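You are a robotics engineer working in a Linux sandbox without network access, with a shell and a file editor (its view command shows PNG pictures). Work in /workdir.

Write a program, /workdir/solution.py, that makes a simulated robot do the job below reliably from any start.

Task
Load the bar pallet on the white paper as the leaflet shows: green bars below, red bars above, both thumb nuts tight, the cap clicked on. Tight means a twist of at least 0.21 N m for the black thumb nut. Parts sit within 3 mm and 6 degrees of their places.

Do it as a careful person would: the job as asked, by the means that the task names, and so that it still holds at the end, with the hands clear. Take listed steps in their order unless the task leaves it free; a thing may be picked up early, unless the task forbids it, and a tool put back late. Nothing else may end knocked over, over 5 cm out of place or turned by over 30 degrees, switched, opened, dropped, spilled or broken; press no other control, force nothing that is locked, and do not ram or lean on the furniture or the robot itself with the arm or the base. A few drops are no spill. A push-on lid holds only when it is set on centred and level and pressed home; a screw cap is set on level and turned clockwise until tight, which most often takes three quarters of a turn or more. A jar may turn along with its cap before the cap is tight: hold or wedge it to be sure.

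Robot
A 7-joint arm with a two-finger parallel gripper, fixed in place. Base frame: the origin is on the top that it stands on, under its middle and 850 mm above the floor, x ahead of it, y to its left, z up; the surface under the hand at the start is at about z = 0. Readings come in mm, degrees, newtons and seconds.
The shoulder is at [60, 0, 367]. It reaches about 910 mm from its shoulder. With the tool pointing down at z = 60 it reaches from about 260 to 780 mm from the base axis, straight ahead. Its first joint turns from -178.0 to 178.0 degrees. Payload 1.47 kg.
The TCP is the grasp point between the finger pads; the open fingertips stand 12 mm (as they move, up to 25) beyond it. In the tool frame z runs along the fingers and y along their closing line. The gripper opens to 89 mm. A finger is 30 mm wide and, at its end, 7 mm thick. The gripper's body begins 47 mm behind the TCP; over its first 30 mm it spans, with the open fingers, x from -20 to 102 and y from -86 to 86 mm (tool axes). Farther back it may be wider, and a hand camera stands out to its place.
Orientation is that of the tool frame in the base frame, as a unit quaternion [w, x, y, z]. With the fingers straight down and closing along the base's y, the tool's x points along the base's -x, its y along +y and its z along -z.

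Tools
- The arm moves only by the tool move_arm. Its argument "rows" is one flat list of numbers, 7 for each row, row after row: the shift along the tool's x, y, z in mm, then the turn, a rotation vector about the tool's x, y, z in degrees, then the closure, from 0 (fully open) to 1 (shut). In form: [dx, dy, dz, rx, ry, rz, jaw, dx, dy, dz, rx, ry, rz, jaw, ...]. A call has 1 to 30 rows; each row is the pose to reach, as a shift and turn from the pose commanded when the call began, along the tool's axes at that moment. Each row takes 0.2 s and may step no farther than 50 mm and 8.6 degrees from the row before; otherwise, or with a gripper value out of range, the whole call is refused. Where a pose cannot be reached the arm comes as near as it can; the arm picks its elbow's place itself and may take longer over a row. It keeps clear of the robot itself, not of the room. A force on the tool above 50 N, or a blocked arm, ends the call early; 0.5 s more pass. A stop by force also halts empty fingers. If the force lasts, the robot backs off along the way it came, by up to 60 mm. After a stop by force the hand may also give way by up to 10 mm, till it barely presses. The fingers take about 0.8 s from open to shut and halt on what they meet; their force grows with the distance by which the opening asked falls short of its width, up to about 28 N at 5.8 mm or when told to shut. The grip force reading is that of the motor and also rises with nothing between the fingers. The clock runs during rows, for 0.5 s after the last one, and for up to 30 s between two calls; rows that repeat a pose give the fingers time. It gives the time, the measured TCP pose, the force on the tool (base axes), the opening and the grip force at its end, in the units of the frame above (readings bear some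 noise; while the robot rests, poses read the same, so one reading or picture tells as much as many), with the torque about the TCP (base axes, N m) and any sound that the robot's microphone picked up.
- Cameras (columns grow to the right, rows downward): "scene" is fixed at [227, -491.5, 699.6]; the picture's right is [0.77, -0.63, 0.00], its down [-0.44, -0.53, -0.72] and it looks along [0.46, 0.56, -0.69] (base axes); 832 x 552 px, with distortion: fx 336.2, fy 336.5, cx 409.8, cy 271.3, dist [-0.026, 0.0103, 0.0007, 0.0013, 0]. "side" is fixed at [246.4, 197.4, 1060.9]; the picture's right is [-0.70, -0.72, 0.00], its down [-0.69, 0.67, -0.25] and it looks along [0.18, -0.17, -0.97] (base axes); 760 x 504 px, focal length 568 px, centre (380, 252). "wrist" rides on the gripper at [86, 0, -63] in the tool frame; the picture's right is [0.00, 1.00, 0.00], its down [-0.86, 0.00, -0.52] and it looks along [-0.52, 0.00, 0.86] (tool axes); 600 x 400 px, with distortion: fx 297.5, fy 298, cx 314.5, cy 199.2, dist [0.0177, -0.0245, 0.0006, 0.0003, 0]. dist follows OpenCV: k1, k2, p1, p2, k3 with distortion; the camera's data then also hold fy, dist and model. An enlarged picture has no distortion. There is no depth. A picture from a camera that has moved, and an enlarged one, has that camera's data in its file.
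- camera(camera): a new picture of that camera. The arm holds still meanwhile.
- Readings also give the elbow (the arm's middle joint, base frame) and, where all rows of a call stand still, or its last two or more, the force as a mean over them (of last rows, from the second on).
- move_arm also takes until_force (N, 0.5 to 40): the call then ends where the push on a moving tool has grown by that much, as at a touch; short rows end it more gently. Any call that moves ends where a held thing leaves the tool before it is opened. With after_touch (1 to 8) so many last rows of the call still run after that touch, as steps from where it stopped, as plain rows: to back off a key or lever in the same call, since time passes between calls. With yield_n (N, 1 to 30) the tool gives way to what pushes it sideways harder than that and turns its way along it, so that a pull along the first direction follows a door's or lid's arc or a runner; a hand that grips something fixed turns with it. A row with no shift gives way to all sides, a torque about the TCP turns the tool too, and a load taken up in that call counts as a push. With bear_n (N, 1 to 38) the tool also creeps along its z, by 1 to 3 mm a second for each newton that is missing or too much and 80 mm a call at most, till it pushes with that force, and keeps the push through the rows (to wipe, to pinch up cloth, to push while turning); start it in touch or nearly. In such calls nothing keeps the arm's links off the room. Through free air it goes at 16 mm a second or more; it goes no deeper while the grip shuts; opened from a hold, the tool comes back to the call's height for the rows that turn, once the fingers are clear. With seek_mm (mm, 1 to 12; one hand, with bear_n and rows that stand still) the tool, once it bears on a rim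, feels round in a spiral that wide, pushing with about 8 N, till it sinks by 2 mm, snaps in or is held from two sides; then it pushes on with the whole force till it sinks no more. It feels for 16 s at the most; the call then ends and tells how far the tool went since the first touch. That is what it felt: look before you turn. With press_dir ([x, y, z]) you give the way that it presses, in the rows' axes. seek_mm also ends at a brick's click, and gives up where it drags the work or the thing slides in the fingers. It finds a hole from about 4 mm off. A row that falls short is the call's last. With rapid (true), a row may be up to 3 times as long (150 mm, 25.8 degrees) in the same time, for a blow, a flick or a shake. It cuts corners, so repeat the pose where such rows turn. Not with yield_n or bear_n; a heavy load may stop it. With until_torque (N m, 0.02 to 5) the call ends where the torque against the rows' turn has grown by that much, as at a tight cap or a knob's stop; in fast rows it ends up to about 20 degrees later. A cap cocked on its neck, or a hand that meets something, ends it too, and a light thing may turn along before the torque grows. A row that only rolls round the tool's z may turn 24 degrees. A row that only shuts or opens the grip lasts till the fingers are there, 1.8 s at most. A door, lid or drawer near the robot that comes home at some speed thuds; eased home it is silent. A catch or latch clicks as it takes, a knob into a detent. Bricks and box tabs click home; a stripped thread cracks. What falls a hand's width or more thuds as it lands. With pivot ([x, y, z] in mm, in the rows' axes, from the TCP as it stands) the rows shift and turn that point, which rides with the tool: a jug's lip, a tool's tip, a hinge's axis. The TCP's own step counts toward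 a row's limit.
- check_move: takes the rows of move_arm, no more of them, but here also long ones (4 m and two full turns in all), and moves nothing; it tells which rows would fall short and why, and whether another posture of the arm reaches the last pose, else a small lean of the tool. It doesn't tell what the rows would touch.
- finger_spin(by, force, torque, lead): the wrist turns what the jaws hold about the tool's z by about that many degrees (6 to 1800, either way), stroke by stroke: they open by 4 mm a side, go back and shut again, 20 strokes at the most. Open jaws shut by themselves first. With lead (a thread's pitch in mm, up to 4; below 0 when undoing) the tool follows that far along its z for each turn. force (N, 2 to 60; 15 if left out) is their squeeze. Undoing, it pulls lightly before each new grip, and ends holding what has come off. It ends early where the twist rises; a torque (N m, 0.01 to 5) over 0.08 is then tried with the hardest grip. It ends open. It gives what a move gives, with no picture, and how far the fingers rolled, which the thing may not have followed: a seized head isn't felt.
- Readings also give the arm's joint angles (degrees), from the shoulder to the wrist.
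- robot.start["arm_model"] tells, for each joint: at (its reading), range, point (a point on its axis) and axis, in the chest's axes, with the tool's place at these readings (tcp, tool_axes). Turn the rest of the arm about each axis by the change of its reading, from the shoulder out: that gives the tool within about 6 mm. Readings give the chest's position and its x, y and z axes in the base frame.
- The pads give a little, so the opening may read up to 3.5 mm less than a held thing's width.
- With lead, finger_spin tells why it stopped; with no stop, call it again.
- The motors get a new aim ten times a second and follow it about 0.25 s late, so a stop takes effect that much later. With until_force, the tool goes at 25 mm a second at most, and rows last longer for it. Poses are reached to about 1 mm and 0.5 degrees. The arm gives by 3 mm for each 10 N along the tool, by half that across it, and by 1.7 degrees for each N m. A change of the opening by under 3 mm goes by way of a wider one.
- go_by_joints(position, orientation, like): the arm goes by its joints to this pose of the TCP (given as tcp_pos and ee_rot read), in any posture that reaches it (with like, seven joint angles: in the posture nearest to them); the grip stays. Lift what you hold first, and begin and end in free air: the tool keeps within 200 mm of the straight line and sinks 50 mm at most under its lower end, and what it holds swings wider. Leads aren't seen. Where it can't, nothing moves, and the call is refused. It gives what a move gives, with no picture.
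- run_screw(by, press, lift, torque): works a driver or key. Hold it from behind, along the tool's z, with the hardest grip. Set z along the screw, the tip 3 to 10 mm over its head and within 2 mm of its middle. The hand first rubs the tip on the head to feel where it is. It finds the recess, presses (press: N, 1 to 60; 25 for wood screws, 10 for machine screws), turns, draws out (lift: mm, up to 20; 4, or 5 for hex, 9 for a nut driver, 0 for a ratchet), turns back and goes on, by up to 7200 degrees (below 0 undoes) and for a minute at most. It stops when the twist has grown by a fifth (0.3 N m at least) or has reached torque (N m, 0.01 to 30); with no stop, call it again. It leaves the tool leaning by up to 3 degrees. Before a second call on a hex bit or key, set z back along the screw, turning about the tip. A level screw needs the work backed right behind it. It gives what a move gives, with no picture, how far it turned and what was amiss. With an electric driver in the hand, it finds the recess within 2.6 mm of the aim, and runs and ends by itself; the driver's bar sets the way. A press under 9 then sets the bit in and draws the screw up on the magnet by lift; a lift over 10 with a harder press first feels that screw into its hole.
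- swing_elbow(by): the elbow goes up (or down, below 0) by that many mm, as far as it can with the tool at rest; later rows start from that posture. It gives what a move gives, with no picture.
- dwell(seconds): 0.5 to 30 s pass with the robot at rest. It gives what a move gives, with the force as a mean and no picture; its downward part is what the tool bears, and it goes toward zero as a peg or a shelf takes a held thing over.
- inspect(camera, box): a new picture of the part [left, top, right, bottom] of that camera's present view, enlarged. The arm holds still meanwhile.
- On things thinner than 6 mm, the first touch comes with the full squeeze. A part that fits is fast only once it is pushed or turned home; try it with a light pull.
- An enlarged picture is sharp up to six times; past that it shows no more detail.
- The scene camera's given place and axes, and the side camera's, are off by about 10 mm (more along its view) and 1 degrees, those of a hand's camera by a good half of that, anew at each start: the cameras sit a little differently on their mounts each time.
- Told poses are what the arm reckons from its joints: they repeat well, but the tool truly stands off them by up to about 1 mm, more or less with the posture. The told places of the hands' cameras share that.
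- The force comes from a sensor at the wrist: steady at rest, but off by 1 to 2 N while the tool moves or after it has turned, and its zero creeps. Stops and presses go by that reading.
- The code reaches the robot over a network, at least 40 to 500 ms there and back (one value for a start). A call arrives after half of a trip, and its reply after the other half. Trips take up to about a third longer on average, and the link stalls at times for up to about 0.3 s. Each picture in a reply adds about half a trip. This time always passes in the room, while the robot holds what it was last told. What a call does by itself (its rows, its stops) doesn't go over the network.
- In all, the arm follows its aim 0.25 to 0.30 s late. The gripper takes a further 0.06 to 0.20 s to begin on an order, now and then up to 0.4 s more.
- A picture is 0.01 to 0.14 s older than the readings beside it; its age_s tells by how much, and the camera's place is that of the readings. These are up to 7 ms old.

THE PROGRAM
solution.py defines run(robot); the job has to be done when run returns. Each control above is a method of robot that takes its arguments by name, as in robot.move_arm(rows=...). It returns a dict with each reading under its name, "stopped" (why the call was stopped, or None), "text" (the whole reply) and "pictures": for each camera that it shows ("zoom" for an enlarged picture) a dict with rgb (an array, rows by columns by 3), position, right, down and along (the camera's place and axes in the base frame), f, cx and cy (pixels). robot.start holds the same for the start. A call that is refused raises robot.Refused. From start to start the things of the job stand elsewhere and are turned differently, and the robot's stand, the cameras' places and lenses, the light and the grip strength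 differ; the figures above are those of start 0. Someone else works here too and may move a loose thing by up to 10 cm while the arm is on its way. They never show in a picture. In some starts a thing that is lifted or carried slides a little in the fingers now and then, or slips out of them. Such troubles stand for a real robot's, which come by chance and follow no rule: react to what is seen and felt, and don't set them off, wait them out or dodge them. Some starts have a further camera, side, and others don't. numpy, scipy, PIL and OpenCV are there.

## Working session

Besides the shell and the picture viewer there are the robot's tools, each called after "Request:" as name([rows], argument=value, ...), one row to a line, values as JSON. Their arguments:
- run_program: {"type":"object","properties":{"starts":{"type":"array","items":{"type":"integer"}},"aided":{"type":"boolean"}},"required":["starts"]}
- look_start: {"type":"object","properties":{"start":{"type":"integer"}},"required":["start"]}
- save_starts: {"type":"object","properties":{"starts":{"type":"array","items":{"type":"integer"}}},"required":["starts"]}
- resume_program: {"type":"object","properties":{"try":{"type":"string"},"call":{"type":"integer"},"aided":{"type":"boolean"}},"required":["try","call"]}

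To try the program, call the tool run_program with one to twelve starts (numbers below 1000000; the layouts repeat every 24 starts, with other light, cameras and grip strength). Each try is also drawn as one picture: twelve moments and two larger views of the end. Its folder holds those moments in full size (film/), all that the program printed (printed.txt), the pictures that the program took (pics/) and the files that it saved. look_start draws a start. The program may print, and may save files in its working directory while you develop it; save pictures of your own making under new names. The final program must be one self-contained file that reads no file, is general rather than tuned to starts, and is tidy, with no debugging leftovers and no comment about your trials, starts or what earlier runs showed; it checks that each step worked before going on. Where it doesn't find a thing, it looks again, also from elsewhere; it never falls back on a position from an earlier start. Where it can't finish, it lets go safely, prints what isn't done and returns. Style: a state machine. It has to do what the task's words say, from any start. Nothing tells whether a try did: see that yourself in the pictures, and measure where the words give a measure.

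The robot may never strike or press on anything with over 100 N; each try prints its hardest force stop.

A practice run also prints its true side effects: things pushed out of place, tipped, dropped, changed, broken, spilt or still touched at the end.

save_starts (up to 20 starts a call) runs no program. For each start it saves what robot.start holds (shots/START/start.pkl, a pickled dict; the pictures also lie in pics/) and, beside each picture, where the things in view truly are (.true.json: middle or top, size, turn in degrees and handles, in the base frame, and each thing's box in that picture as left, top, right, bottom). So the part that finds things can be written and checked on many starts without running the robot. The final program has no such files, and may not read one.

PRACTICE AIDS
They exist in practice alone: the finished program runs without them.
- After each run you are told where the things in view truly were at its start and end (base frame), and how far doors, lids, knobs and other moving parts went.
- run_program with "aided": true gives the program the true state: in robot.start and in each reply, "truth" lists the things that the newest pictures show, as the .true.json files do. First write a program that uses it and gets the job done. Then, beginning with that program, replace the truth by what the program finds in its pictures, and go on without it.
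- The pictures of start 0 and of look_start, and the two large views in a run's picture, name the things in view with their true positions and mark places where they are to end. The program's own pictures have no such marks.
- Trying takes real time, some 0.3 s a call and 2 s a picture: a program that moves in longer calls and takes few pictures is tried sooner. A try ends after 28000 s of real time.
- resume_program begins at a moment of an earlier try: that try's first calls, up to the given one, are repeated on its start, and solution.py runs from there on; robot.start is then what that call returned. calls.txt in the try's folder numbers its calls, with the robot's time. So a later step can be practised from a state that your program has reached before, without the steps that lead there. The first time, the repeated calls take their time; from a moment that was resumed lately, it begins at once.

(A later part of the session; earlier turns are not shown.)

```bash
cd /workdir; sed -n 1,330p src/70_job.py
```

```text
# ---------------------------------------------------------------- the job

SURVEY_HEIGHT = 380.0
SURE = 0.55  # the share of a part's outline that has to lie on edges
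SNUG_TORQUE = 0.2
NUT_TORQUES = (0.37, 0.35, 0.32)
THREAD_PITCH = 1.5
SPIRALS = ((0.7, 2.0), (1.5, 3.2))


class State(enum.Enum):
    SURVEY = enum.auto()    # look over the whole work area
    CHOOSE = enum.auto()    # choose the leaflet's next part and a grasp
    RAISE = enum.auto()     # lift a pallet that has tipped over
    LAY = enum.auto()       # and lay it down on the paper
    SHIFT = enum.auto()     # move a pallet that stands too near the robot
    APPROACH = enum.auto()  # look closely at the part
    PICK = enum.auto()      # grip it and lift it
    SET_DOWN = enum.auto()  # put it down for a better grip
    ALIGN = enum.auto()     # bring its hole over the pin
    INSERT = enum.auto()    # lower it on to the pin
    TIGHTEN = enum.auto()   # turn a nut tight
    PRESS = enum.auto()     # push the cap till it snaps on
    CHECK = enum.auto()     # let go and see that it sits
    FINISH = enum.auto()    # leave the hand empty and clear
    END = enum.auto()


def distinct(parts):
    """The best sighting of each part."""
    kept = []
    for part in sorted(parts, key=lambda p: -p.share):
        if not any(other.kind == part.kind and overlap(part.kind, other.pose, part.pose) for other in kept):
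            kept.append(part)
    return kept


class Job:
    """The state machine: each state has its method, which returns the next state."""

    def __init__(self, robot):
        self.arm = Arm(robot)
        self.chain = self.arm.chain
        self.bench = Bench(self.chain)
        self.target = self.grasp = self.held = self.pin = self.goal = None
        self.way = None  # by which the pallet was raised
        self.barred = []  # tool poses that didn't work
        self.tries = collections.Counter()  # visits to each state since the last part was seated

    def run(self):
        state = State.SURVEY
        while state is not State.END:
            self.tries[state] += 1
            if self.tries[state] > (4 if state is State.SURVEY else 14):
                state = State.FINISH
            try:
                state = getattr(self, "on_" + state.name.lower())()
            except self.arm.robot.Refused as refusal:
                print("The robot refused a call:", refusal)
                state = State.END if state is State.FINISH else State.FINISH
        self.report()

    def report(self):
        missing = collections.Counter(kind for kind, _, pins in LEAFLET for pin in pins
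                                      if (kind, pin) not in self.bench.seated)
        if missing:
            print("Not done. Still to put on:", ", ".join(f"{count} x {kind}" for kind, count in missing.items()))
        else:
            print("Done: the pallet is loaded, both nuts are tight and the cap has clicked on.")

    # Moving about

    def go(self, goal):
        """Travel through free air. Large turns are made over the middle of the work area."""
        joints = self.chain.posture(goal)
        if joints is None:
            return False
        if abs(joints[6] - self.arm.joints[6]) > 60:
            for place, roll in ((self.arm.aim[:3, 3], self.arm.joints[6]), (goal[:3, 3], joints[6])):
                free = self.bench.open_air(place)
                stop = hand_down((*free[:2], max(free[2], 200)), self.chain.bearing(free) - np.clip(roll, -160, 160))
                posture = self.chain.posture(stop) if gap(free, place) > 25 else None
                if posture is not None:
                    self.arm.travel(stop, posture)
        return self.arm.travel(goal, joints)

    def rise(self):
        """Draw the hand back along the fingers to the cruising height."""
        if self.arm.aim[2, 3] < CRUISE - 30:
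            self.arm.move(backed_off(self.arm.aim), step=25)

    def holding(self):
        return self.held is not None and abs(self.arm.opening - GRIP[self.target.kind][0]) < 5

    def lost(self):
        """The part has left the fingers: look for it."""
        self.held = None
        self.arm.grip(GRIP[self.target.kind][2])
        self.arm.shift(max(CRUISE - self.arm.aim[2, 3], 10) * UP, step=20)
        return State.SURVEY

    # Looking

    def look_from(self, station, side, height=SURVEY_HEIGHT):
        self.go(hand_down((*station[:2], height), self.chain.bearing(station) + side))
        return self.arm.look()

    def sightings(self, view, known, cover):
        """The parts that a picture may show. Small ones count only once they have been enlarged."""
        bench, found, hunches = self.bench, [], 0
        for part in detect(view, HALF, cover):
            if self.chain.radius(part.middle) > 840 or bench.in_stack(part):
                continue
            if part.kind in ROUND:
                if any(other.kind == part.kind and gap(other.middle, part.middle) < 15 for other in known):
                    continue
                if part.share < 0.55:
                    if part.kind != bench.next_step()[0] or bench.beyond(part.middle) > 100 or hunches == 3:
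                        continue
                    hunches += 1
                close = [self.arm.zoom(view, part.middle, 70)]
                part = fit_level(part.kind, part.pose, close)
                part = part if part.share > 0.8 else fit_askew(part, close)
            if part.share > 0.3 or part.kind in ROUND:
                found.append(part)
        return found

    def look_round(self, station, looks, views, seen):
        for side, height in looks:
            views.append(self.look_from(station, side, height))
            seen += self.sightings(views[-1], seen, self.bench.cover())

    def move_over_bars(self):
        """Bring the hand above the bars, as the fixed cameras show them."""
        arm = self.arm
        leads = [pose[:3, 3] for view in arm.fixed_views() for kind in BARS for pose in guess(view, kind)[:5]]
        leads = [lead for lead in leads if self.chain.radius(lead) < 760] or [arm.aim[:3, 3]]
        station = self.chain.within(np.median(leads, 0), 330, 480)
        self.bench.stations = [station]
        for place in (arm.aim[:3, 3], station):
            arm.move(frame((*place[:2], SURVEY_HEIGHT), arm.aim[:3, :3]))

    def calibrate(self, views, seen):
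        """Find how the hand camera really sits, from parts that it saw from several sides."""
        rough_mount(seen)
        parts = [Part(part.kind, part.pose) for part in distinct(seen) if part.share > 0.62 and part.kind not in ROUND]
        for reach in (5, 3) if parts else ():
            fit_together(parts, views, (8, 8, 3, 0.7, 0.7, 3), reach, mount_slack=(5, 5, 5, 0.7, 0.7, 0.7))

    def find_pallet(self, views, seen):
        """Find the pallet in the pictures, and any of the leaflet's next parts that already sits on it."""
        bench = self.bench
        if not (bench.seated and self.see_pallet(views, [])):
            pallets = [fit_propped(fit_level("pallet", part.pose, views))
                       for part in distinct(seen) if part.kind == "pallet"]
            pallets = [part for part in pallets if part.share > 0.65 and part.agreed > 0.35 and part.score > 150]
            upright = max(pallets, key=lambda p: p.score, default=None)
            bench.pallet = upright or find_tipped_pallet(views) or bench.pallet
        kind, pins = bench.next_step()
        for pin in pins if bench.pallet and not bench.tipped() and kind not in ROUND else ():
            part = fit(kind, bench.seat(kind, pin), views, (1, 1, 2, 0.5, 0.5, 2), 3, cover=bench.cover())
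            if part.share > SURE and part.agreed > 0.4 and alike(part.pose, bench.seat(kind, pin), 4, 5):
                bench.seated.append((kind, pin))

    def take_stock(self, views, seen):
        """Keep the sightings of loose parts on which the pictures agree."""
        bench, cover, parts = self.bench, self.bench.cover(), []
        for first in distinct([part for part in seen if part.kind != "pallet"]):
            if first.kind in ROUND:
                part = fit(first.kind, first.pose, views + first.views, (8, 8, 6, 1, 1, 1), 8, cover=cover)
                sure = first.share + part.agreed > (1.48 if self.tries[State.SURVEY] < 3 else 1.2)
            else:
                part = fit_level(first.kind, first.pose, views, cover)
                plate, wanted = first.kind in PLATES, first.kind == bench.next_step()[0]
                if (plate and part.share < 0.85) or (wanted and part.share < SURE):
                    part = fit_askew(part, first.views + [v for v in views if v is not first.views[0]], cover)
                sure = part.share > (0.7 if plate and self.tries[State.SURVEY] < 3 else SURE) and part.agreed > 0.35
            if sure and not bench.in_stack(part):
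                parts.append(part)
        bench.loose = distinct(parts)
        for part in bench.loose + [bench.pallet]:
            bench.widen(part)
        bench.grounds = [Ground(view, [part.points for part in bench.loose + [bench.pallet]]) for view in views]
        bench.tray = find_tray(bench.grounds, bench.stations[0])

    def look_closely(self, view):
        """Bring up to date the loose parts that a close picture shows; returns the target if it is there."""
        bench, target, cover = self.bench, self.target, self.bench.cover()
        kind, views = target.kind, [view]
        found = [part for part in distinct(detect(view, {kind, *BARS}, cover)) if part.share > 0.3
                 and gap(part.middle, view.eye) < 260 and bench.beyond(part.middle) < 130 and not bench.in_stack(part)]
        near = [part for part in found if part.kind == kind and gap(part.middle, target.middle) < 25]
        if kind in ROUND:
            views = [self.arm.zoom(view, (near + [target])[0].middle, 70)]
        options = [fit(kind, pose, views, (5, 5, 2.5, 0.7, 0.7, 0.1 if kind in ROUND else 3), 4, cover=cover)
                   for pose in [part.pose for part in near] + [target.pose]]
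        part = max(options, key=lambda p: p.share + (0.1 if p is options[0] else 0))
        if kind in ROUND:
            part = right_way_round(part, views, (5, 5, 3, 0.7, 0.7, 0.7))
        if (near or part.share > 0.3) and (part.share < (0.8 if kind in ROUND else SURE) or tilt_of(part.pose) > 4):
            self.arm.shift(30 * UP + 45 * unit(bench.open_air(part.middle) - part.middle + (0.1, 0, 0)) * (1, 1, 0))
            views.append(self.arm.look())
            if kind in ROUND:
                views[-1] = self.arm.zoom(views[-1], part.middle, 80)
            part = fit_askew(fit(kind, part.pose, views, (5, 5, 3, 0.7, 0.7, 2), 4, cover=cover), views, cover)
        found = [other for other in found if other.share > (0.8 if other.kind in ROUND else SURE) and other not in near]
        there = part.share > (0.68 if kind in ROUND else 0.45)
        found += [part] * bool(there)
        bench.loose = found + [old for old in bench.loose if old is not target and not any(
            new.kind == old.kind and overlap(old.kind, old.pose, new.pose) for new in found)]
        return part if there else None

    def see_held(self, view):
        """Measure how the part sits in the fingers, also if it has slid or turned in them."""
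        tool, kind = self.arm.pose, self.target.kind
        expected, axes = tool @ self.held, tool[:3, :3]
        views = [self.arm.zoom(view, expected[:3, 3], 60) if kind in ROUND else view]
        part = fit(kind, expected, views, (4, 0.8, 3, 0.3, 0.3, 0.4), 5, axes, shape=HELD_SHAPE[kind])
        settled = part.share > (0.88 if kind in BARS else 0.7)
        slides = [(0, 0)] if settled else itertools.product((0, -10, 10), (0, -9, 9, -20, 20, -35, 35, -60, 60))
        pad = tool @ frame((0, 0, 18))
        starts = [pad @ frame((x, 0, 0), turn((0, pitch, 0))) @ inverse(pad) @ expected for x, pitch in slides]
        starts += [upside_down(part)] if kind in ROUND else []
        free = max((fit(kind, pose, views, (8, 1, 6, 3, 8, 2), 7, axes, shape=part.shape) for pose in starts),
                   key=lambda p: p.score)
        if free.score > part.score + 0.07 * abs(free.score) and not alike(free.pose, part.pose, 3, 2):
            part = free
        if part.share > 0.4:
            self.held = inverse(tool) @ part.pose
        return part

    def see_pallet(self, views, others):
        """Measure where the pallet stands, also if it has been moved; returns whether it was seen."""
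        bench, known = self.bench, self.bench.pallet.pose
        in_front = [part.corners for part in others]

        def fitted(pose, reach, shape=None):
            cover = in_front + [carry(pose @ inverse(known), corners) for corners in bench.cover()]
            return fit("pallet", pose, views, (6, 6, 0.1, 0.05, 0.05, 3), reach, cover=cover, shape=shape)

        pallet = fitted(known, 5)
        if pallet.agreed < 0.75:
            loaded = loaded_shape(bench.seated)
            starts = [pose if pose[:3, 0] @ known[:3, 0] > 0 else half_turn(pose)
                      for pose in guess(views[-1], "pallet")]
            starts = [shifted(pose, (known[2, 3] - pose[2, 3]) * UP) for pose in starts if gap(pose, known) < 130]
            starts += [known @ frame((x, y, 0)) for x in (-40, -20, 0, 20, 40) for y in (-20, 0, 20)]
            starts += [known @ flat(x, 0, 0, yaw) @ frame((-x, 0, 0))
                       for x in (-82, 0, 82) for yaw in (-22, -11, 11, 22)]
            rough = sorted((fitted(pose, 12, loaded) for pose in starts), key=lambda p: -p.score)[:4]
            best = max((fitted(part.pose, 4, loaded) for part in [pallet] + rough), key=lambda p: p.score)
            pallet = fitted(best.pose, 3)
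        if pallet.share > 0.5:
            bench.pallet = pallet
            bench.widen(pallet)
        return pallet.share > 0.5

    def see_on_pin(self, view, expected):
        """The part on its pin, about so far above its seat; None if it isn't there."""
        kind, seat = self.target.kind, self.bench.seat(self.target.kind, self.pin)
        views = [self.arm.zoom(view, seat[:3, 3] + expected * UP, 70) if kind in ROUND else view]
        slack = (0.7, 0.7, 6, 0.5, 0.5, 0.1 if kind in ROUND else 3)
        part = max((fit(kind, shifted(seat, lift * UP), views, slack, 4) for lift in (expected, expected + 5, 0)),
                   key=lambda p: p.share)
        return part if part.share > 0.35 and gap(part.middle, seat) < 3.5 else None

    # The states

    def on_survey(self):
        bench, views, seen = self.bench, [], []
        first = not bench.stations
        if first:
            self.move_over_bars()
        else:
            self.arm.grip(FULL_OPENING)
        left, right = ((90, -90), (0, 165), (45, -135), (135, -45))[(self.tries[State.SURVEY] - 1) % 4]
        self.look_round(bench.stations[0], [(left, SURVEY_HEIGHT), (right, SURVEY_HEIGHT)], views, seen)
        for kinds in (("pallet",), PLATES):
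            places = [part for part in seen if part.kind in kinds and part.share > 0.65]
            if places:
                bench.stations[1:] = [self.chain.within(max(places, key=lambda p: p.share).middle, 330, 520)]
                break
        looks = [(right, SURVEY_HEIGHT), (right, 210), (left, 210), (left, SURVEY_HEIGHT)]
        self.look_round(bench.stations[-1], looks, views, seen)
        if not bench.seated:
            self.calibrate(views, seen)
        self.find_pallet(views, seen)
        if bench.pallet is None:
            return State.SURVEY
        self.take_stock(views, seen)
        if len(bench.stations) < 2:
            bench.stations.append(self.chain.within(bench.pallet.middle, 330, 520))
            return State.SURVEY
        return State.CHOOSE

    def choose_among(self, parts):
        """Make the part with the best grasp the target; returns whether any can be gripped."""
        best = np.inf
        for part in sorted(parts, key=lambda p: abs(self.chain.radius(p.middle) - 420)):
            cost, grasp = self.bench.plan(part, self.arm.aim, self.barred, best - 0.5)
            if grasp is not None:
                best, self.grasp, self.target = cost, grasp, part
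        return best < np.inf

    def on_choose(self):
        bench = self.bench
        kind, pins = bench.next_step()
        if kind is None:
            return State.FINISH
        bench.berth = bench.find_berth()
        if bench.berth is not None and self.choose_among(bench.lying_at(bench.berth, 14)):
            return State.APPROACH
        if bench.tipped():
            return State.SURVEY if bench.berth is None else State.RAISE
        if bench.berth is not None and self.tries[State.SHIFT] < 3:
            return State.SHIFT
        bench.berth = None
        parts = [part for part in bench.loose if part.kind == kind]
        for part, pin in itertools.product(parts, pins) if kind == "nut" or self.arm.latched else ():
            if gap(part.middle, bench.seat(kind, pin)) < 7 and part.middle[2] > bench.seat(kind, pin)[2, 3] - 8:
                self.target, self.pin = part, pin
                bench.loose.remove(part)
                return State.TIGHTEN if kind == "nut" else State.CHECK
        in_the_way = [part for part in parts if overlap("pallet", bench.pallet.pose, part.pose)]
        if self.choose_among(in_the_way) or self.choose_among([part for part in parts if part not in in_the_way]):
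            return State.APPROACH
        self.barred = []
        return State.SURVEY

    def on_raise(self):
```

```bash
cd /workdir; sed -n 331,660p src/70_job.py
```

```text
        arm, bench = self.arm, self.bench
        self.target, self.way = bench.pallet, bench.raising()
        if self.way is None or not self.go(self.way[0] @ frame((0, 0, -90))):
            return State.SURVEY
        pallet = fit("pallet", bench.pallet.pose, [arm.look()] + bench.pallet.views, (3, 3, 2, 2, 2, 2), 3)
        if fit("pallet", pallet.pose, pallet.views[:1], (2, 2, 2, 1, 1, 1), 4).share < 0.4:
            return State.SURVEY
        bench.pallet = pallet
        self.way = bench.raising() or self.way
        arm.grip(GRIP["pallet"][1])
        if arm.move(self.way[0] @ frame((0, 0, -60)), step=12) and arm.move(self.way[0], step=5, until_force=6):
            arm.grip(0)
            self.held = bench.edge_grip(180 * ((pallet.pose @ bench.edge_side())[:3, 0] @ arm.aim[:3, 0] < 0))
            arc = [shifted(pose, 0.6 * k * UP) for k, pose in enumerate(self.way[1:-1])]
            if arm.follow(arc) and arm.move(self.way[-1], step=10, swing=2) and self.holding():
                return State.LAY
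        return self.put_back()

    def put_back(self):
        """Stand the pallet where it was raised and let it lean back on to its pins."""
        arm = self.arm
        if self.holding():
            arm.move(shifted(self.way[-2], 25 * UP), step=8, swing=3)
            arm.move(shifted(self.way[-2], -5 * UP), step=3, until_force=6)
            arm.grip(GRIP["pallet"][1])
            arm.follow(self.way[-2::-1])
        return self.lost()

    def look_past_pallet(self):
        """See the ground that the pallet hid, from several places because it is still in the way."""
        arm, bench, raised = self.arm, self.bench, self.way[-1]
        for radius, ahead in ((400, 10), (330, 50), (250, 20)):
            arm.move(frame(self.chain.within(carry(raised, (ahead, 0, -20)), radius, radius), raised[:3, :3]), step=12)
            view, pose = arm.look(), arm.pose @ self.held
            cover = [carry(pose, block((-115, -72, -2), (115, 72, 18)))]
            cover += [carry(pose, drum(x, y, [(9, 0), (9, z + 4)])) for x, y, z in PINS]
            for part in distinct(self.sightings(view, bench.loose, cover)):
                if part.kind != "pallet" and part.share > 0.8 and bench.beyond(part.middle) < 0:
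                    bench.loose = distinct(bench.loose + [part])
            bench.grounds.append(Ground(view, cover + [part.points for part in bench.loose]))

    def on_lay(self):
        arm, bench = self.arm, self.bench
        self.look_past_pallet()
        berth = next((pose for pose in bench.berths(bench.berth, 100, True) if bench.can_lay(pose, self.held)), None)
        if berth is None or not self.holding():
            return self.put_back()
        above, tool, out = bench.laying(berth, self.held)
        upright = hand_down(self.chain.within(tool[:3, 3] * (1, 1, 0) + 230 * UP, 330, 600), yaw_of(tool))
        if (arm.move(upright, step=12, swing=4) and arm.move(above, step=5, swing=2, until_force=12)
                and arm.move(shifted(tool, 16 * UP), step=5, until_force=6)):
            arm.move(shifted(tool, -10 * UP), step=2, until_force=4)
        early = arm.pose[2, 3] - tool[2, 3] > 25
        if early and self.holding():
            arm.move(above, step=8)
            arm.move(upright, step=8, swing=3)
        if early or not self.holding():
            return self.put_back()
        self.held = None
        arm.grip(GRIP["pallet"][2])
        arm.move(out, step=2, until_force=15)
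        arm.shift((CRUISE - arm.aim[2, 3]) * UP, step=20)
        bench.pallet = Part("pallet", berth)
        self.tries[State.SURVEY] = 0
        return State.SURVEY

    def on_shift(self):
        arm, bench = self.arm, self.bench
        grip = bench.pin_grip(bench.berth)
        first = bench.pallet.pose
        if not (self.go(bench.over_pin(first @ grip)) and self.see_pallet([arm.look()], [])):
            return State.SURVEY
        if not alike(first, bench.pallet.pose, 8, 4):
            return State.CHOOSE
        arm.grip(36)
        tool, goal = bench.pallet.pose @ grip, bench.berth @ grip
        if arm.move(shifted(tool, 45 * UP), step=15) and arm.move(tool, step=5, until_force=6):
            arm.grip(0)
        if 5 < arm.opening < 14:
            arm.shift(9 * UP, step=3, until_force=18)
            arm.move(shifted(goal, (arm.aim[2, 3] - goal[2, 3]) * UP), step=4, swing=1.5, until_force=15)
            arm.move(shifted(goal, -5 * UP), step=2, until_force=6)
            pose = arm.pose @ inverse(grip)
            bench.pallet = Part("pallet", flat(*pose[:2, 3], min(first[2, 3], 0), yaw_of(pose)))
        arm.grip(36)
        self.rise()
        self.tries[State.SURVEY] = 0
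        return State.SURVEY

    def on_approach(self):
        arm = self.arm
        tool = self.target.pose @ self.grasp
        if arm.opening < GRIP[self.target.kind][1] - 8:
            arm.grip(GRIP[self.target.kind][1])
        if not self.go(backed_off(tool)):
            self.barred.append(tool)
            return State.CHOOSE
        hover = arm.aim
        part = self.look_closely(arm.look())
        grasp = self.bench.plan(part, hover, self.barred)[1] if part else None
        if grasp is None:
            return State.CHOOSE
        self.target, self.grasp = part, grasp
        if not alike(backed_off(part.pose @ grasp), arm.aim, 30, 16) and not self.go(backed_off(part.pose @ grasp)):
            self.barred.append(part.pose @ grasp)
            return State.CHOOSE
        return State.PICK

    def on_pick(self):
        arm, part = self.arm, self.target
        tool = part.pose @ self.grasp
        arm.set_opening(GRIP[part.kind][1])
        if not alike(backed_off(tool), arm.aim, 8, 3):
            arm.move(backed_off(tool))
        if arm.move(tool @ frame((0, 0, -42)), step=25) and arm.can_move(tool):
            if not arm.move(tool, step=5, until_force=7) and alike(arm.pose, tool, 10, 2):
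                # The shoulder of a finger may have landed on a neighbour.
                arm.grip(GRIP[part.kind][0] + 2)
                arm.move(tool, step=3, until_force=7)
        off = carry(inverse(tool), arm.pose[:3, 3])
        if alike(arm.pose, tool, 3.5, 2):
            arm.grip(0)
            self.held = frame(-off * (1, 0, 1)) @ inverse(self.grasp)
        if not self.holding():
            self.held = None
            if self.tries[State.PICK] > 1:
                self.barred.append(tool)
            arm.grip(GRIP[part.kind][1])
            self.rise()
            return State.APPROACH if self.tries[State.PICK] % 4 else State.SURVEY
        self.bench.loose.remove(part)
        if overlap("pallet", self.bench.pallet.pose, part.pose) and not arm.shift(12 * UP, step=2, until_force=8):
            self.barred.append(tool)
            return self.lost()
        arm.move(arm.aim @ frame((0, 0, -30)), step=12)
        way_out = self.bench.way_out(Part(part.kind, arm.aim @ self.held))
        if way_out.any():
            arm.shift(way_out, step=15)
        self.rise()
        return State.ALIGN if self.bench.berth is None else State.SET_DOWN

    def on_set_down(self):
        arm, bench, kind = self.arm, self.bench, self.target.kind
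        if not self.holding():
            return self.lost()
        visit = self.tries[State.SET_DOWN]
        view = self.look_from(bench.stations[visit // 2 % len(bench.stations) - 1], 90 * (-1) ** visit, 300)
        if not self.holding():
            return self.lost()
        part = self.see_held(view)
        places = bench.resting_places(kind, self.held, bench.grounds + [Ground(view, [part.corners])])
        places = [tool for tool in places if not any(alike(tool, other, 70, 30) for other in self.barred)]
        tool = next((tool for tool in places[:4] if self.go(backed_off(tool)) or not self.holding()), None)
        if tool is None or not self.holding():
            return State.SET_DOWN
        if not (arm.can_move(tool) and arm.move(shifted(tool, 40 * UP), step=25)):
            self.barred.append(tool)
            self.rise()
            return State.SET_DOWN
        if arm.move(shifted(tool, 8 * UP), step=5, until_force=5):
            arm.move(shifted(tool, -6 * UP), step=2, until_force=4)
        if not self.holding():
            return self.lost()
        if arm.pose[2, 3] - tool[2, 3] > 14:
            self.barred.append(tool)
            self.rise()
            return State.SET_DOWN
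        pose = arm.pose @ self.held
        if kind not in ROUND or tilt_of(pose) < 35:
            pose = flat(*pose[:2, 3], arm.pose[2, 3] - tool[2, 3] + HALF[kind][2], yaw_of(pose) * (kind not in ROUND))
        bench.loose.append(Part(kind, pose))
        self.held = None
        arm.grip(GRIP[kind][1])
        self.rise()
        return State.CHOOSE

    def on_align(self):
        arm, bench, kind = self.arm, self.bench, self.target.kind
        if not self.holding():
            return self.lost()
        if not square(kind, inverse(self.held)):
            return State.SET_DOWN
        cost, self.pin, goal = bench.placing(kind, self.held, bench.next_step()[1], bench.obstacles())
        if cost == np.inf:
            return State.SET_DOWN
        hover = hover_over(goal, kind, self.held)
        if kind in PLATES:
            hover = bench.beside(hover)
        if not (alike(hover, arm.aim, 30, 16) or self.go(shifted(hover, 20 * UP))) or not arm.move(hover):
            return State.SET_DOWN if self.tries[State.ALIGN] % 3 == 0 else State.ALIGN
        view = arm.look()
        if not self.holding():
            return self.lost()
        part = self.see_held(view)
        if part.share < 0.4:
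            return State.SET_DOWN
        if not self.see_pallet([view], [part]):
            view = self.look_from(bench.stations[-1], 90 * (-1) ** self.tries[State.ALIGN], 300)
            if not (self.see_pallet([view], [Part(kind, arm.pose @ self.held)])
                    and self.go(shifted(hover, 20 * UP)) and self.holding()):
                return State.ALIGN
        seat = bench.seat(kind, self.pin)
        if kind in ROUND:
            seat = seat @ flat(0, 0, 0, yaw_of(inverse(seat) @ part.pose))
        self.goal = seat @ inverse(self.held)
        if not (alike(self.goal, goal, 7, 3) and square(kind, inverse(self.held))):
            return State.ALIGN
        return State.INSERT if kind not in PLATES or arm.move(hover_over(self.goal, kind, self.held)) else State.ALIGN

    def on_insert(self):
        arm, kind, goal = self.arm, self.target.kind, self.goal
        entry = PINS[0 if kind in PLATES else self.pin][2] - self.bench.seat(kind, self.pin)[2, 3] + HALF[kind][2]
        arm.move(shifted(goal, (entry + 5) * UP), step=8)
        height, stalls, arm.latched = np.inf, 0, False
        for attempt in range(6):
            push = 4 if kind in ROUND else 11 if attempt else 7
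            fast = kind not in ROUND and arm.aim[2, 3] > goal[2, 3] + 9
            touched = fast and not arm.move(shifted(goal, 6 * UP), step=5, until_force=push)
            touched = touched or not arm.move(shifted(goal, -5 * UP), step=2, until_force=push)
            if not self.holding():
                return self.lost()
            before, height = height, arm.pose[2, 3] - goal[2, 3]
            stalls = stalls + 1 if before - height < 3 else 0
            if not touched or height > entry + 4:
                break
            if kind in ROUND and height < entry - 3:
                return State.TIGHTEN if kind == "nut" else State.PRESS
            if kind not in ROUND and (abs(height) < 3.5 or (stalls and height < entry - 2 * HALF[kind][2] - 3)):
                return State.CHECK
            if stalls == len(SPIRALS):
                break
            arm.wiggle(*SPIRALS[stalls])
            arm.shift(3.4 * UP)
        return self.draw_off()

    def draw_off(self):
        """Lift the part off the pin for another try; one that binds is let go, so as not to drag the pallet."""
        arm = self.arm
        lift = hover_over(self.goal, self.target.kind, self.held)[2, 3] - arm.aim[2, 3]
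        arm.shift(min(lift, 4) * UP)
        return State.ALIGN if arm.shift(max(lift - 4, 1) * UP, step=5, until_force=9) else State.CHECK

    def on_tighten(self):
        """Turn the nut down, gripping it anew each time at the height at which it is seen."""
        arm, bench = self.arm, self.bench
        self.held, height, tight = None, 8.0, False
        for _ in range(8):
            seat = bench.seat("nut", self.pin)[:3, 3]
            arm.grip(GRIP["nut"][1])
            if gap(arm.aim, seat) < 10:
                arm.unwind(WOUND)
            arm.shift(25 * UP)
            grip = hand_down((0, 0, tip_reach(GRIP["nut"][0]) - 4), self.chain.bearing(seat) - WOUND)
            if not self.go(shifted(grip, seat + (height + 28) * UP)):
                continue
            view = arm.look()
            self.see_pallet([view], [Part("nut", frame(seat + height * UP))])
            nut = self.see_on_pin(view, height)
            if nut is None:
                return self.lost()
            height = nut.middle[2] - seat[2]
            if tight and height < 2:
                return State.CHECK
            grip = shifted(grip, bench.seat("nut", self.pin)[:3, 3] + height * UP)
            arm.move(grip, step=5, until_force=7)
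            if not alike(arm.pose, grip, 5, 3):
                continue
            snug = arm.spin(np.clip(360 * height / THREAD_PITCH + 400, 400, 1500), SNUG_TORQUE, THREAD_PITCH)
            height = max(height - arm.reading.get("fingers rolled", 0) / 360 * THREAD_PITCH, 0)
            # The last strokes are short, because little more than this twist turns the pallet along.
            tight = snug and any(arm.spin(12, torque) for torque in NUT_TORQUES)
        return State.FINISH

    def on_press(self):
        arm = self.arm
        for push in (24, 32, 36):
            if not arm.latched:
                arm.move(shifted(self.goal, -14 * UP), step=2, until_force=push)
            if arm.latched:
                return State.CHECK
            arm.shift(8 * UP if arm.force[2] > 10 else 3 * UP)
        arm.shift(30 * UP, step=8)
        return State.ALIGN

    def on_check(self):
        arm, bench, kind = self.arm, self.bench, self.target.kind
        self.held = None
        if arm.opening < GRIP[kind][2] - 2:
            arm.grip(GRIP[kind][2])
        arm.shift(max(CRUISE - arm.aim[2, 3], 10) * UP, step=20)
        seat = bench.seat(kind, self.pin)
        if gap(arm.aim, seat) > 70:
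            self.go(hand_down((*seat[:2, 3], CRUISE), self.chain.bearing(seat[:3, 3]) + 90))
        view = arm.look()
        self.see_pallet([view], [Part(kind, seat)])
        part = self.see_on_pin(view, 0)
        if part is None or abs(part.middle[2] - bench.seat(kind, self.pin)[2, 3]) > (3 if kind in ROUND else 7):
            return State.TIGHTEN if part and kind == "nut" else State.SURVEY
        if kind == "cap" and not arm.latched:
            return State.SURVEY
        bench.seated.append((kind, self.pin))
        self.barred = []
        self.tries.clear()
        return State.CHOOSE

    def on_finish(self):
        """Let go of anything still held and draw the hand clear."""
        arm = self.arm
        if self.holding() and self.target.kind == "pallet":
            self.put_back()
        if self.holding():
            self.on_set_down()
        if self.holding():
            arm.shift(-arm.aim[2, 3] * UP, step=5, until_force=5)
            arm.grip(GRIP[self.target.kind][1])
        if arm.aim[2, 3] < 220:
            arm.shift((220 - arm.aim[2, 3]) * UP, step=25)
        return State.END


def run(robot):
    Job(robot).run()
```

```bash
cd /workdir; ls runs/023_start69 runs/023_start69/pics | head -60; cat ex/debug.py; grep -n "" runs/023_start69/log.txt | sed -n 1,10p | cut -c1-220; wc runs/023_start{69,78,79}/log.txt
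```

```text
runs/023_start69:
calls.txt
film
film.png
log.txt
pics
printed.txt
solution.py
state102.pkl
state124.pkl
state144.pkl
state164.pkl
views.pkl

runs/023_start69/pics:
000_scene.json
000_scene.png
000_side.json
000_side.png
000_wrist.json
000_wrist.png
001_scene.json
001_scene.png
002_side.json
002_side.png
008_wrist.json
008_wrist.png
012_wrist.json
012_wrist.png
013_zoom.json
013_zoom.png
014_zoom.json
014_zoom.png
018_wrist.json
018_wrist.png
019_zoom.json
019_zoom.png
020_zoom.json
020_zoom.png
024_wrist.json
024_wrist.png
028_wrist.json
028_wrist.png
032_wrist.json
032_wrist.png
033_zoom.json
033_zoom.png
038_wrist.json
038_wrist.png
050_wrist.json
050_wrist.png
054_wrist.json
054_wrist.png
057_wrist.json
057_wrist.png
058_zoom.json
058_zoom.png
076_wrist.json
076_wrist.png
080_wrist.json

# ---- development log (not part of the final program)
import pickle as _pk, time as _time
np.set_printoptions(suppress=True,precision=1,linewidth=200)
_LOG=open('log.txt','w'); _N=[0]; _VIEWS=[]
def L(*a): print(' '.join(map(str,a)).replace('np.float64',''),file=_LOG,flush=True)
def P6(T): return np.r_[T[:3,3],turn_of(T)].round(1)
def PD(T): return '%s y%.1f t%.1f'%(T[:3,3].round(1),yaw_of(T),min(tilt_of(T),180-tilt_of(T)))
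class _Spy:
    def __init__(s,r): s.r=r; s.start=r.start; s.Refused=r.Refused; s.pic=0
    def __getattr__(s,n):
        f=getattr(s.r,n)
        def g(**k):
            try: r=f(**k)
            except s.r.Refused as e: L('   #',_N[0],n,'REFUSED',str(e)[:150]); raise
            _N[0]+=1
            if n in('camera','inspect'): L('   #%d'%_N[0],n,k); return r
            if n=='check_move':
                if 'every row' not in r['text']: L('   #%d'%_N[0],'check',r['text'][:200])
                return r
            if n=='dwell': return r
            if n=='move_arm' and len(k['rows'])==210 and len(k)==1: k=dict(k,wig=1)
            kk={a:b for a,b in k.items() if a not in('rows','position','orientation','like','press_dir')}
            extra={a:b for a,b in r.items() if not a.startswith('stopped') and a not in('stopped','text','t','tcp_pos','ee_rot','force','torque','opening','grip_force','joint angles','elbow','chest position','chest axes','pictures','truth','stops so far','mean force',"joints allow a turn about the tool's z of")}
            L('   #%d %.0fs'%(_N[0],r['t']),n[:6],np.array(r['tcp_pos']),'F',np.array(r['force']),'o',r['opening'],kk or '',np.array(r['joint angles']).round().astype(int) if n in('go_by_joints','finger_spin') else '',('STOP '+r['stopped'].replace('the force on the tool changed by as much as was asked; the commanded pose now lies on the ro','touch')[:70]) if r['stopped'] else '',extra or '')
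            return r
        return g
def _wrap(name):
    full='on_'+name if name.upper() in State.__members__ else name
    f=getattr(Job,full)
    def g(self,*a,**k):
        if name.upper() in State.__members__: L(name.upper(),self.target.kind if self.target else '')
        t=_time.process_time(); r=f(self,*a,**k)
        b=self.bench
        if name=='survey':
            L('  mount',P6(self.arm.mount).tolist(),'pallet',b.pallet and (PD(b.pallet.pose),round(b.pallet.share,2),round(b.pallet.score)))
            for p in b.loose: L('   ',p.kind,PD(p.pose),round(p.share,2),round(p.agreed,2))
        if name in('choose','approach') and r in(State.APPROACH,State.PICK) and self.target and self.grasp is not None: L('  target',self.target.kind,PD(self.target.pose),round(self.target.share,2),'tool',PD(self.target.pose@self.grasp),'cpu %.1f'%(_time.process_time()-t))
        if name in('choose','lay') and b.berth is not None: L('  berth',PD(b.berth),'pallet',PD(b.pallet.pose),'cpu %.1f'%(_time.process_time()-t))
        if name=='see_held' and r: L('  held',P6(self.held@hand_down((0,0,0),0 if self.held[0,0]>0 else 180)) if self.target.kind not in ROUND else (self.held[:3,3].round(1),self.held[:3,2].round(3).tolist()),round(r.share,2))
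        if name=='see_pallet': L('  pallet',r,PD(b.pallet.pose),round(b.pallet.share,2))
        if name=='align' and r is State.INSERT: L('  pin',self.pin,'goal',PD(self.goal))
        if name=='see_on_pin': L('  on pin',r and round(r.middle[2]-b.seat(self.target.kind,self.pin)[2,3],1),r and (round(r.share,2),carry(inverse(b.seat(self.target.kind,self.pin)),r.middle)[:2].round(1).tolist()))
        if name=='check':
            _pk.dump(dict(mount=self.arm.mount,bench={k:[(p.kind,p.pose,p.share) for p in v] if k=='loose' else (v.kind,v.pose,v.share) if k=='pallet' else v for k,v in vars(b).items() if k not in('chain','grounds')}),open('state%d.pkl'%_N[0],'wb'))
        return r
    setattr(Job,full,g)
for _n in [s.name.lower() for s in State if s.name!='END']+['see_held','see_pallet','see_on_pin']: _wrap(_n)
_look=Arm.look
def _look2(self,box=None):
    v=_look(self,box); _VIEWS.append((_N[0],v.tool,v.opening,v.mount.copy())); _pk.dump(_VIEWS,open('views.pkl','wb')); return v
Arm.look=_look2
_run=run
def run(robot):
    try: _run(_Spy(robot))
    except Exception:
        import traceback; L(traceback.format_exc()); raise
1:SURVEY 
2:   #1 camera {'camera': 'scene'}
3:   #2 camera {'camera': 'side'}
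4:   #3 3s move_a [401.  230.8 380.4] F [-0.2  0.   0. ] o 88.8    
5:   #4 6s move_a [427.7 -41.2 380.6] F [0.  0.4 0.1] o 88.8    
6:   #5 8s go_by_ [428.2 -40.6 379.5] F [-1.8 -1.6  0.3] o 88.8  [ -5 -21  -1 129   0  72 -90]  
7:   #7 camera {'camera': 'wrist'}
8:   #8 16s go_by_ [428.  -40.4 379.5] F [-1.9 -1.6  0.7] o 88.8  [ -9 -21   2 129   1  72  89]  
9:   #10 camera {'camera': 'wrist'}
10:   #11 inspect {'camera': 'wrist', 'box': [318, 211, 420, 279]}
  613  7048 39240 runs/023_start69/log.txt
  425  5279 28776 runs/023_start78/log.txt
  452  5119 28706 runs/023_start79/log.txt
 1490 17446 96722 total
```

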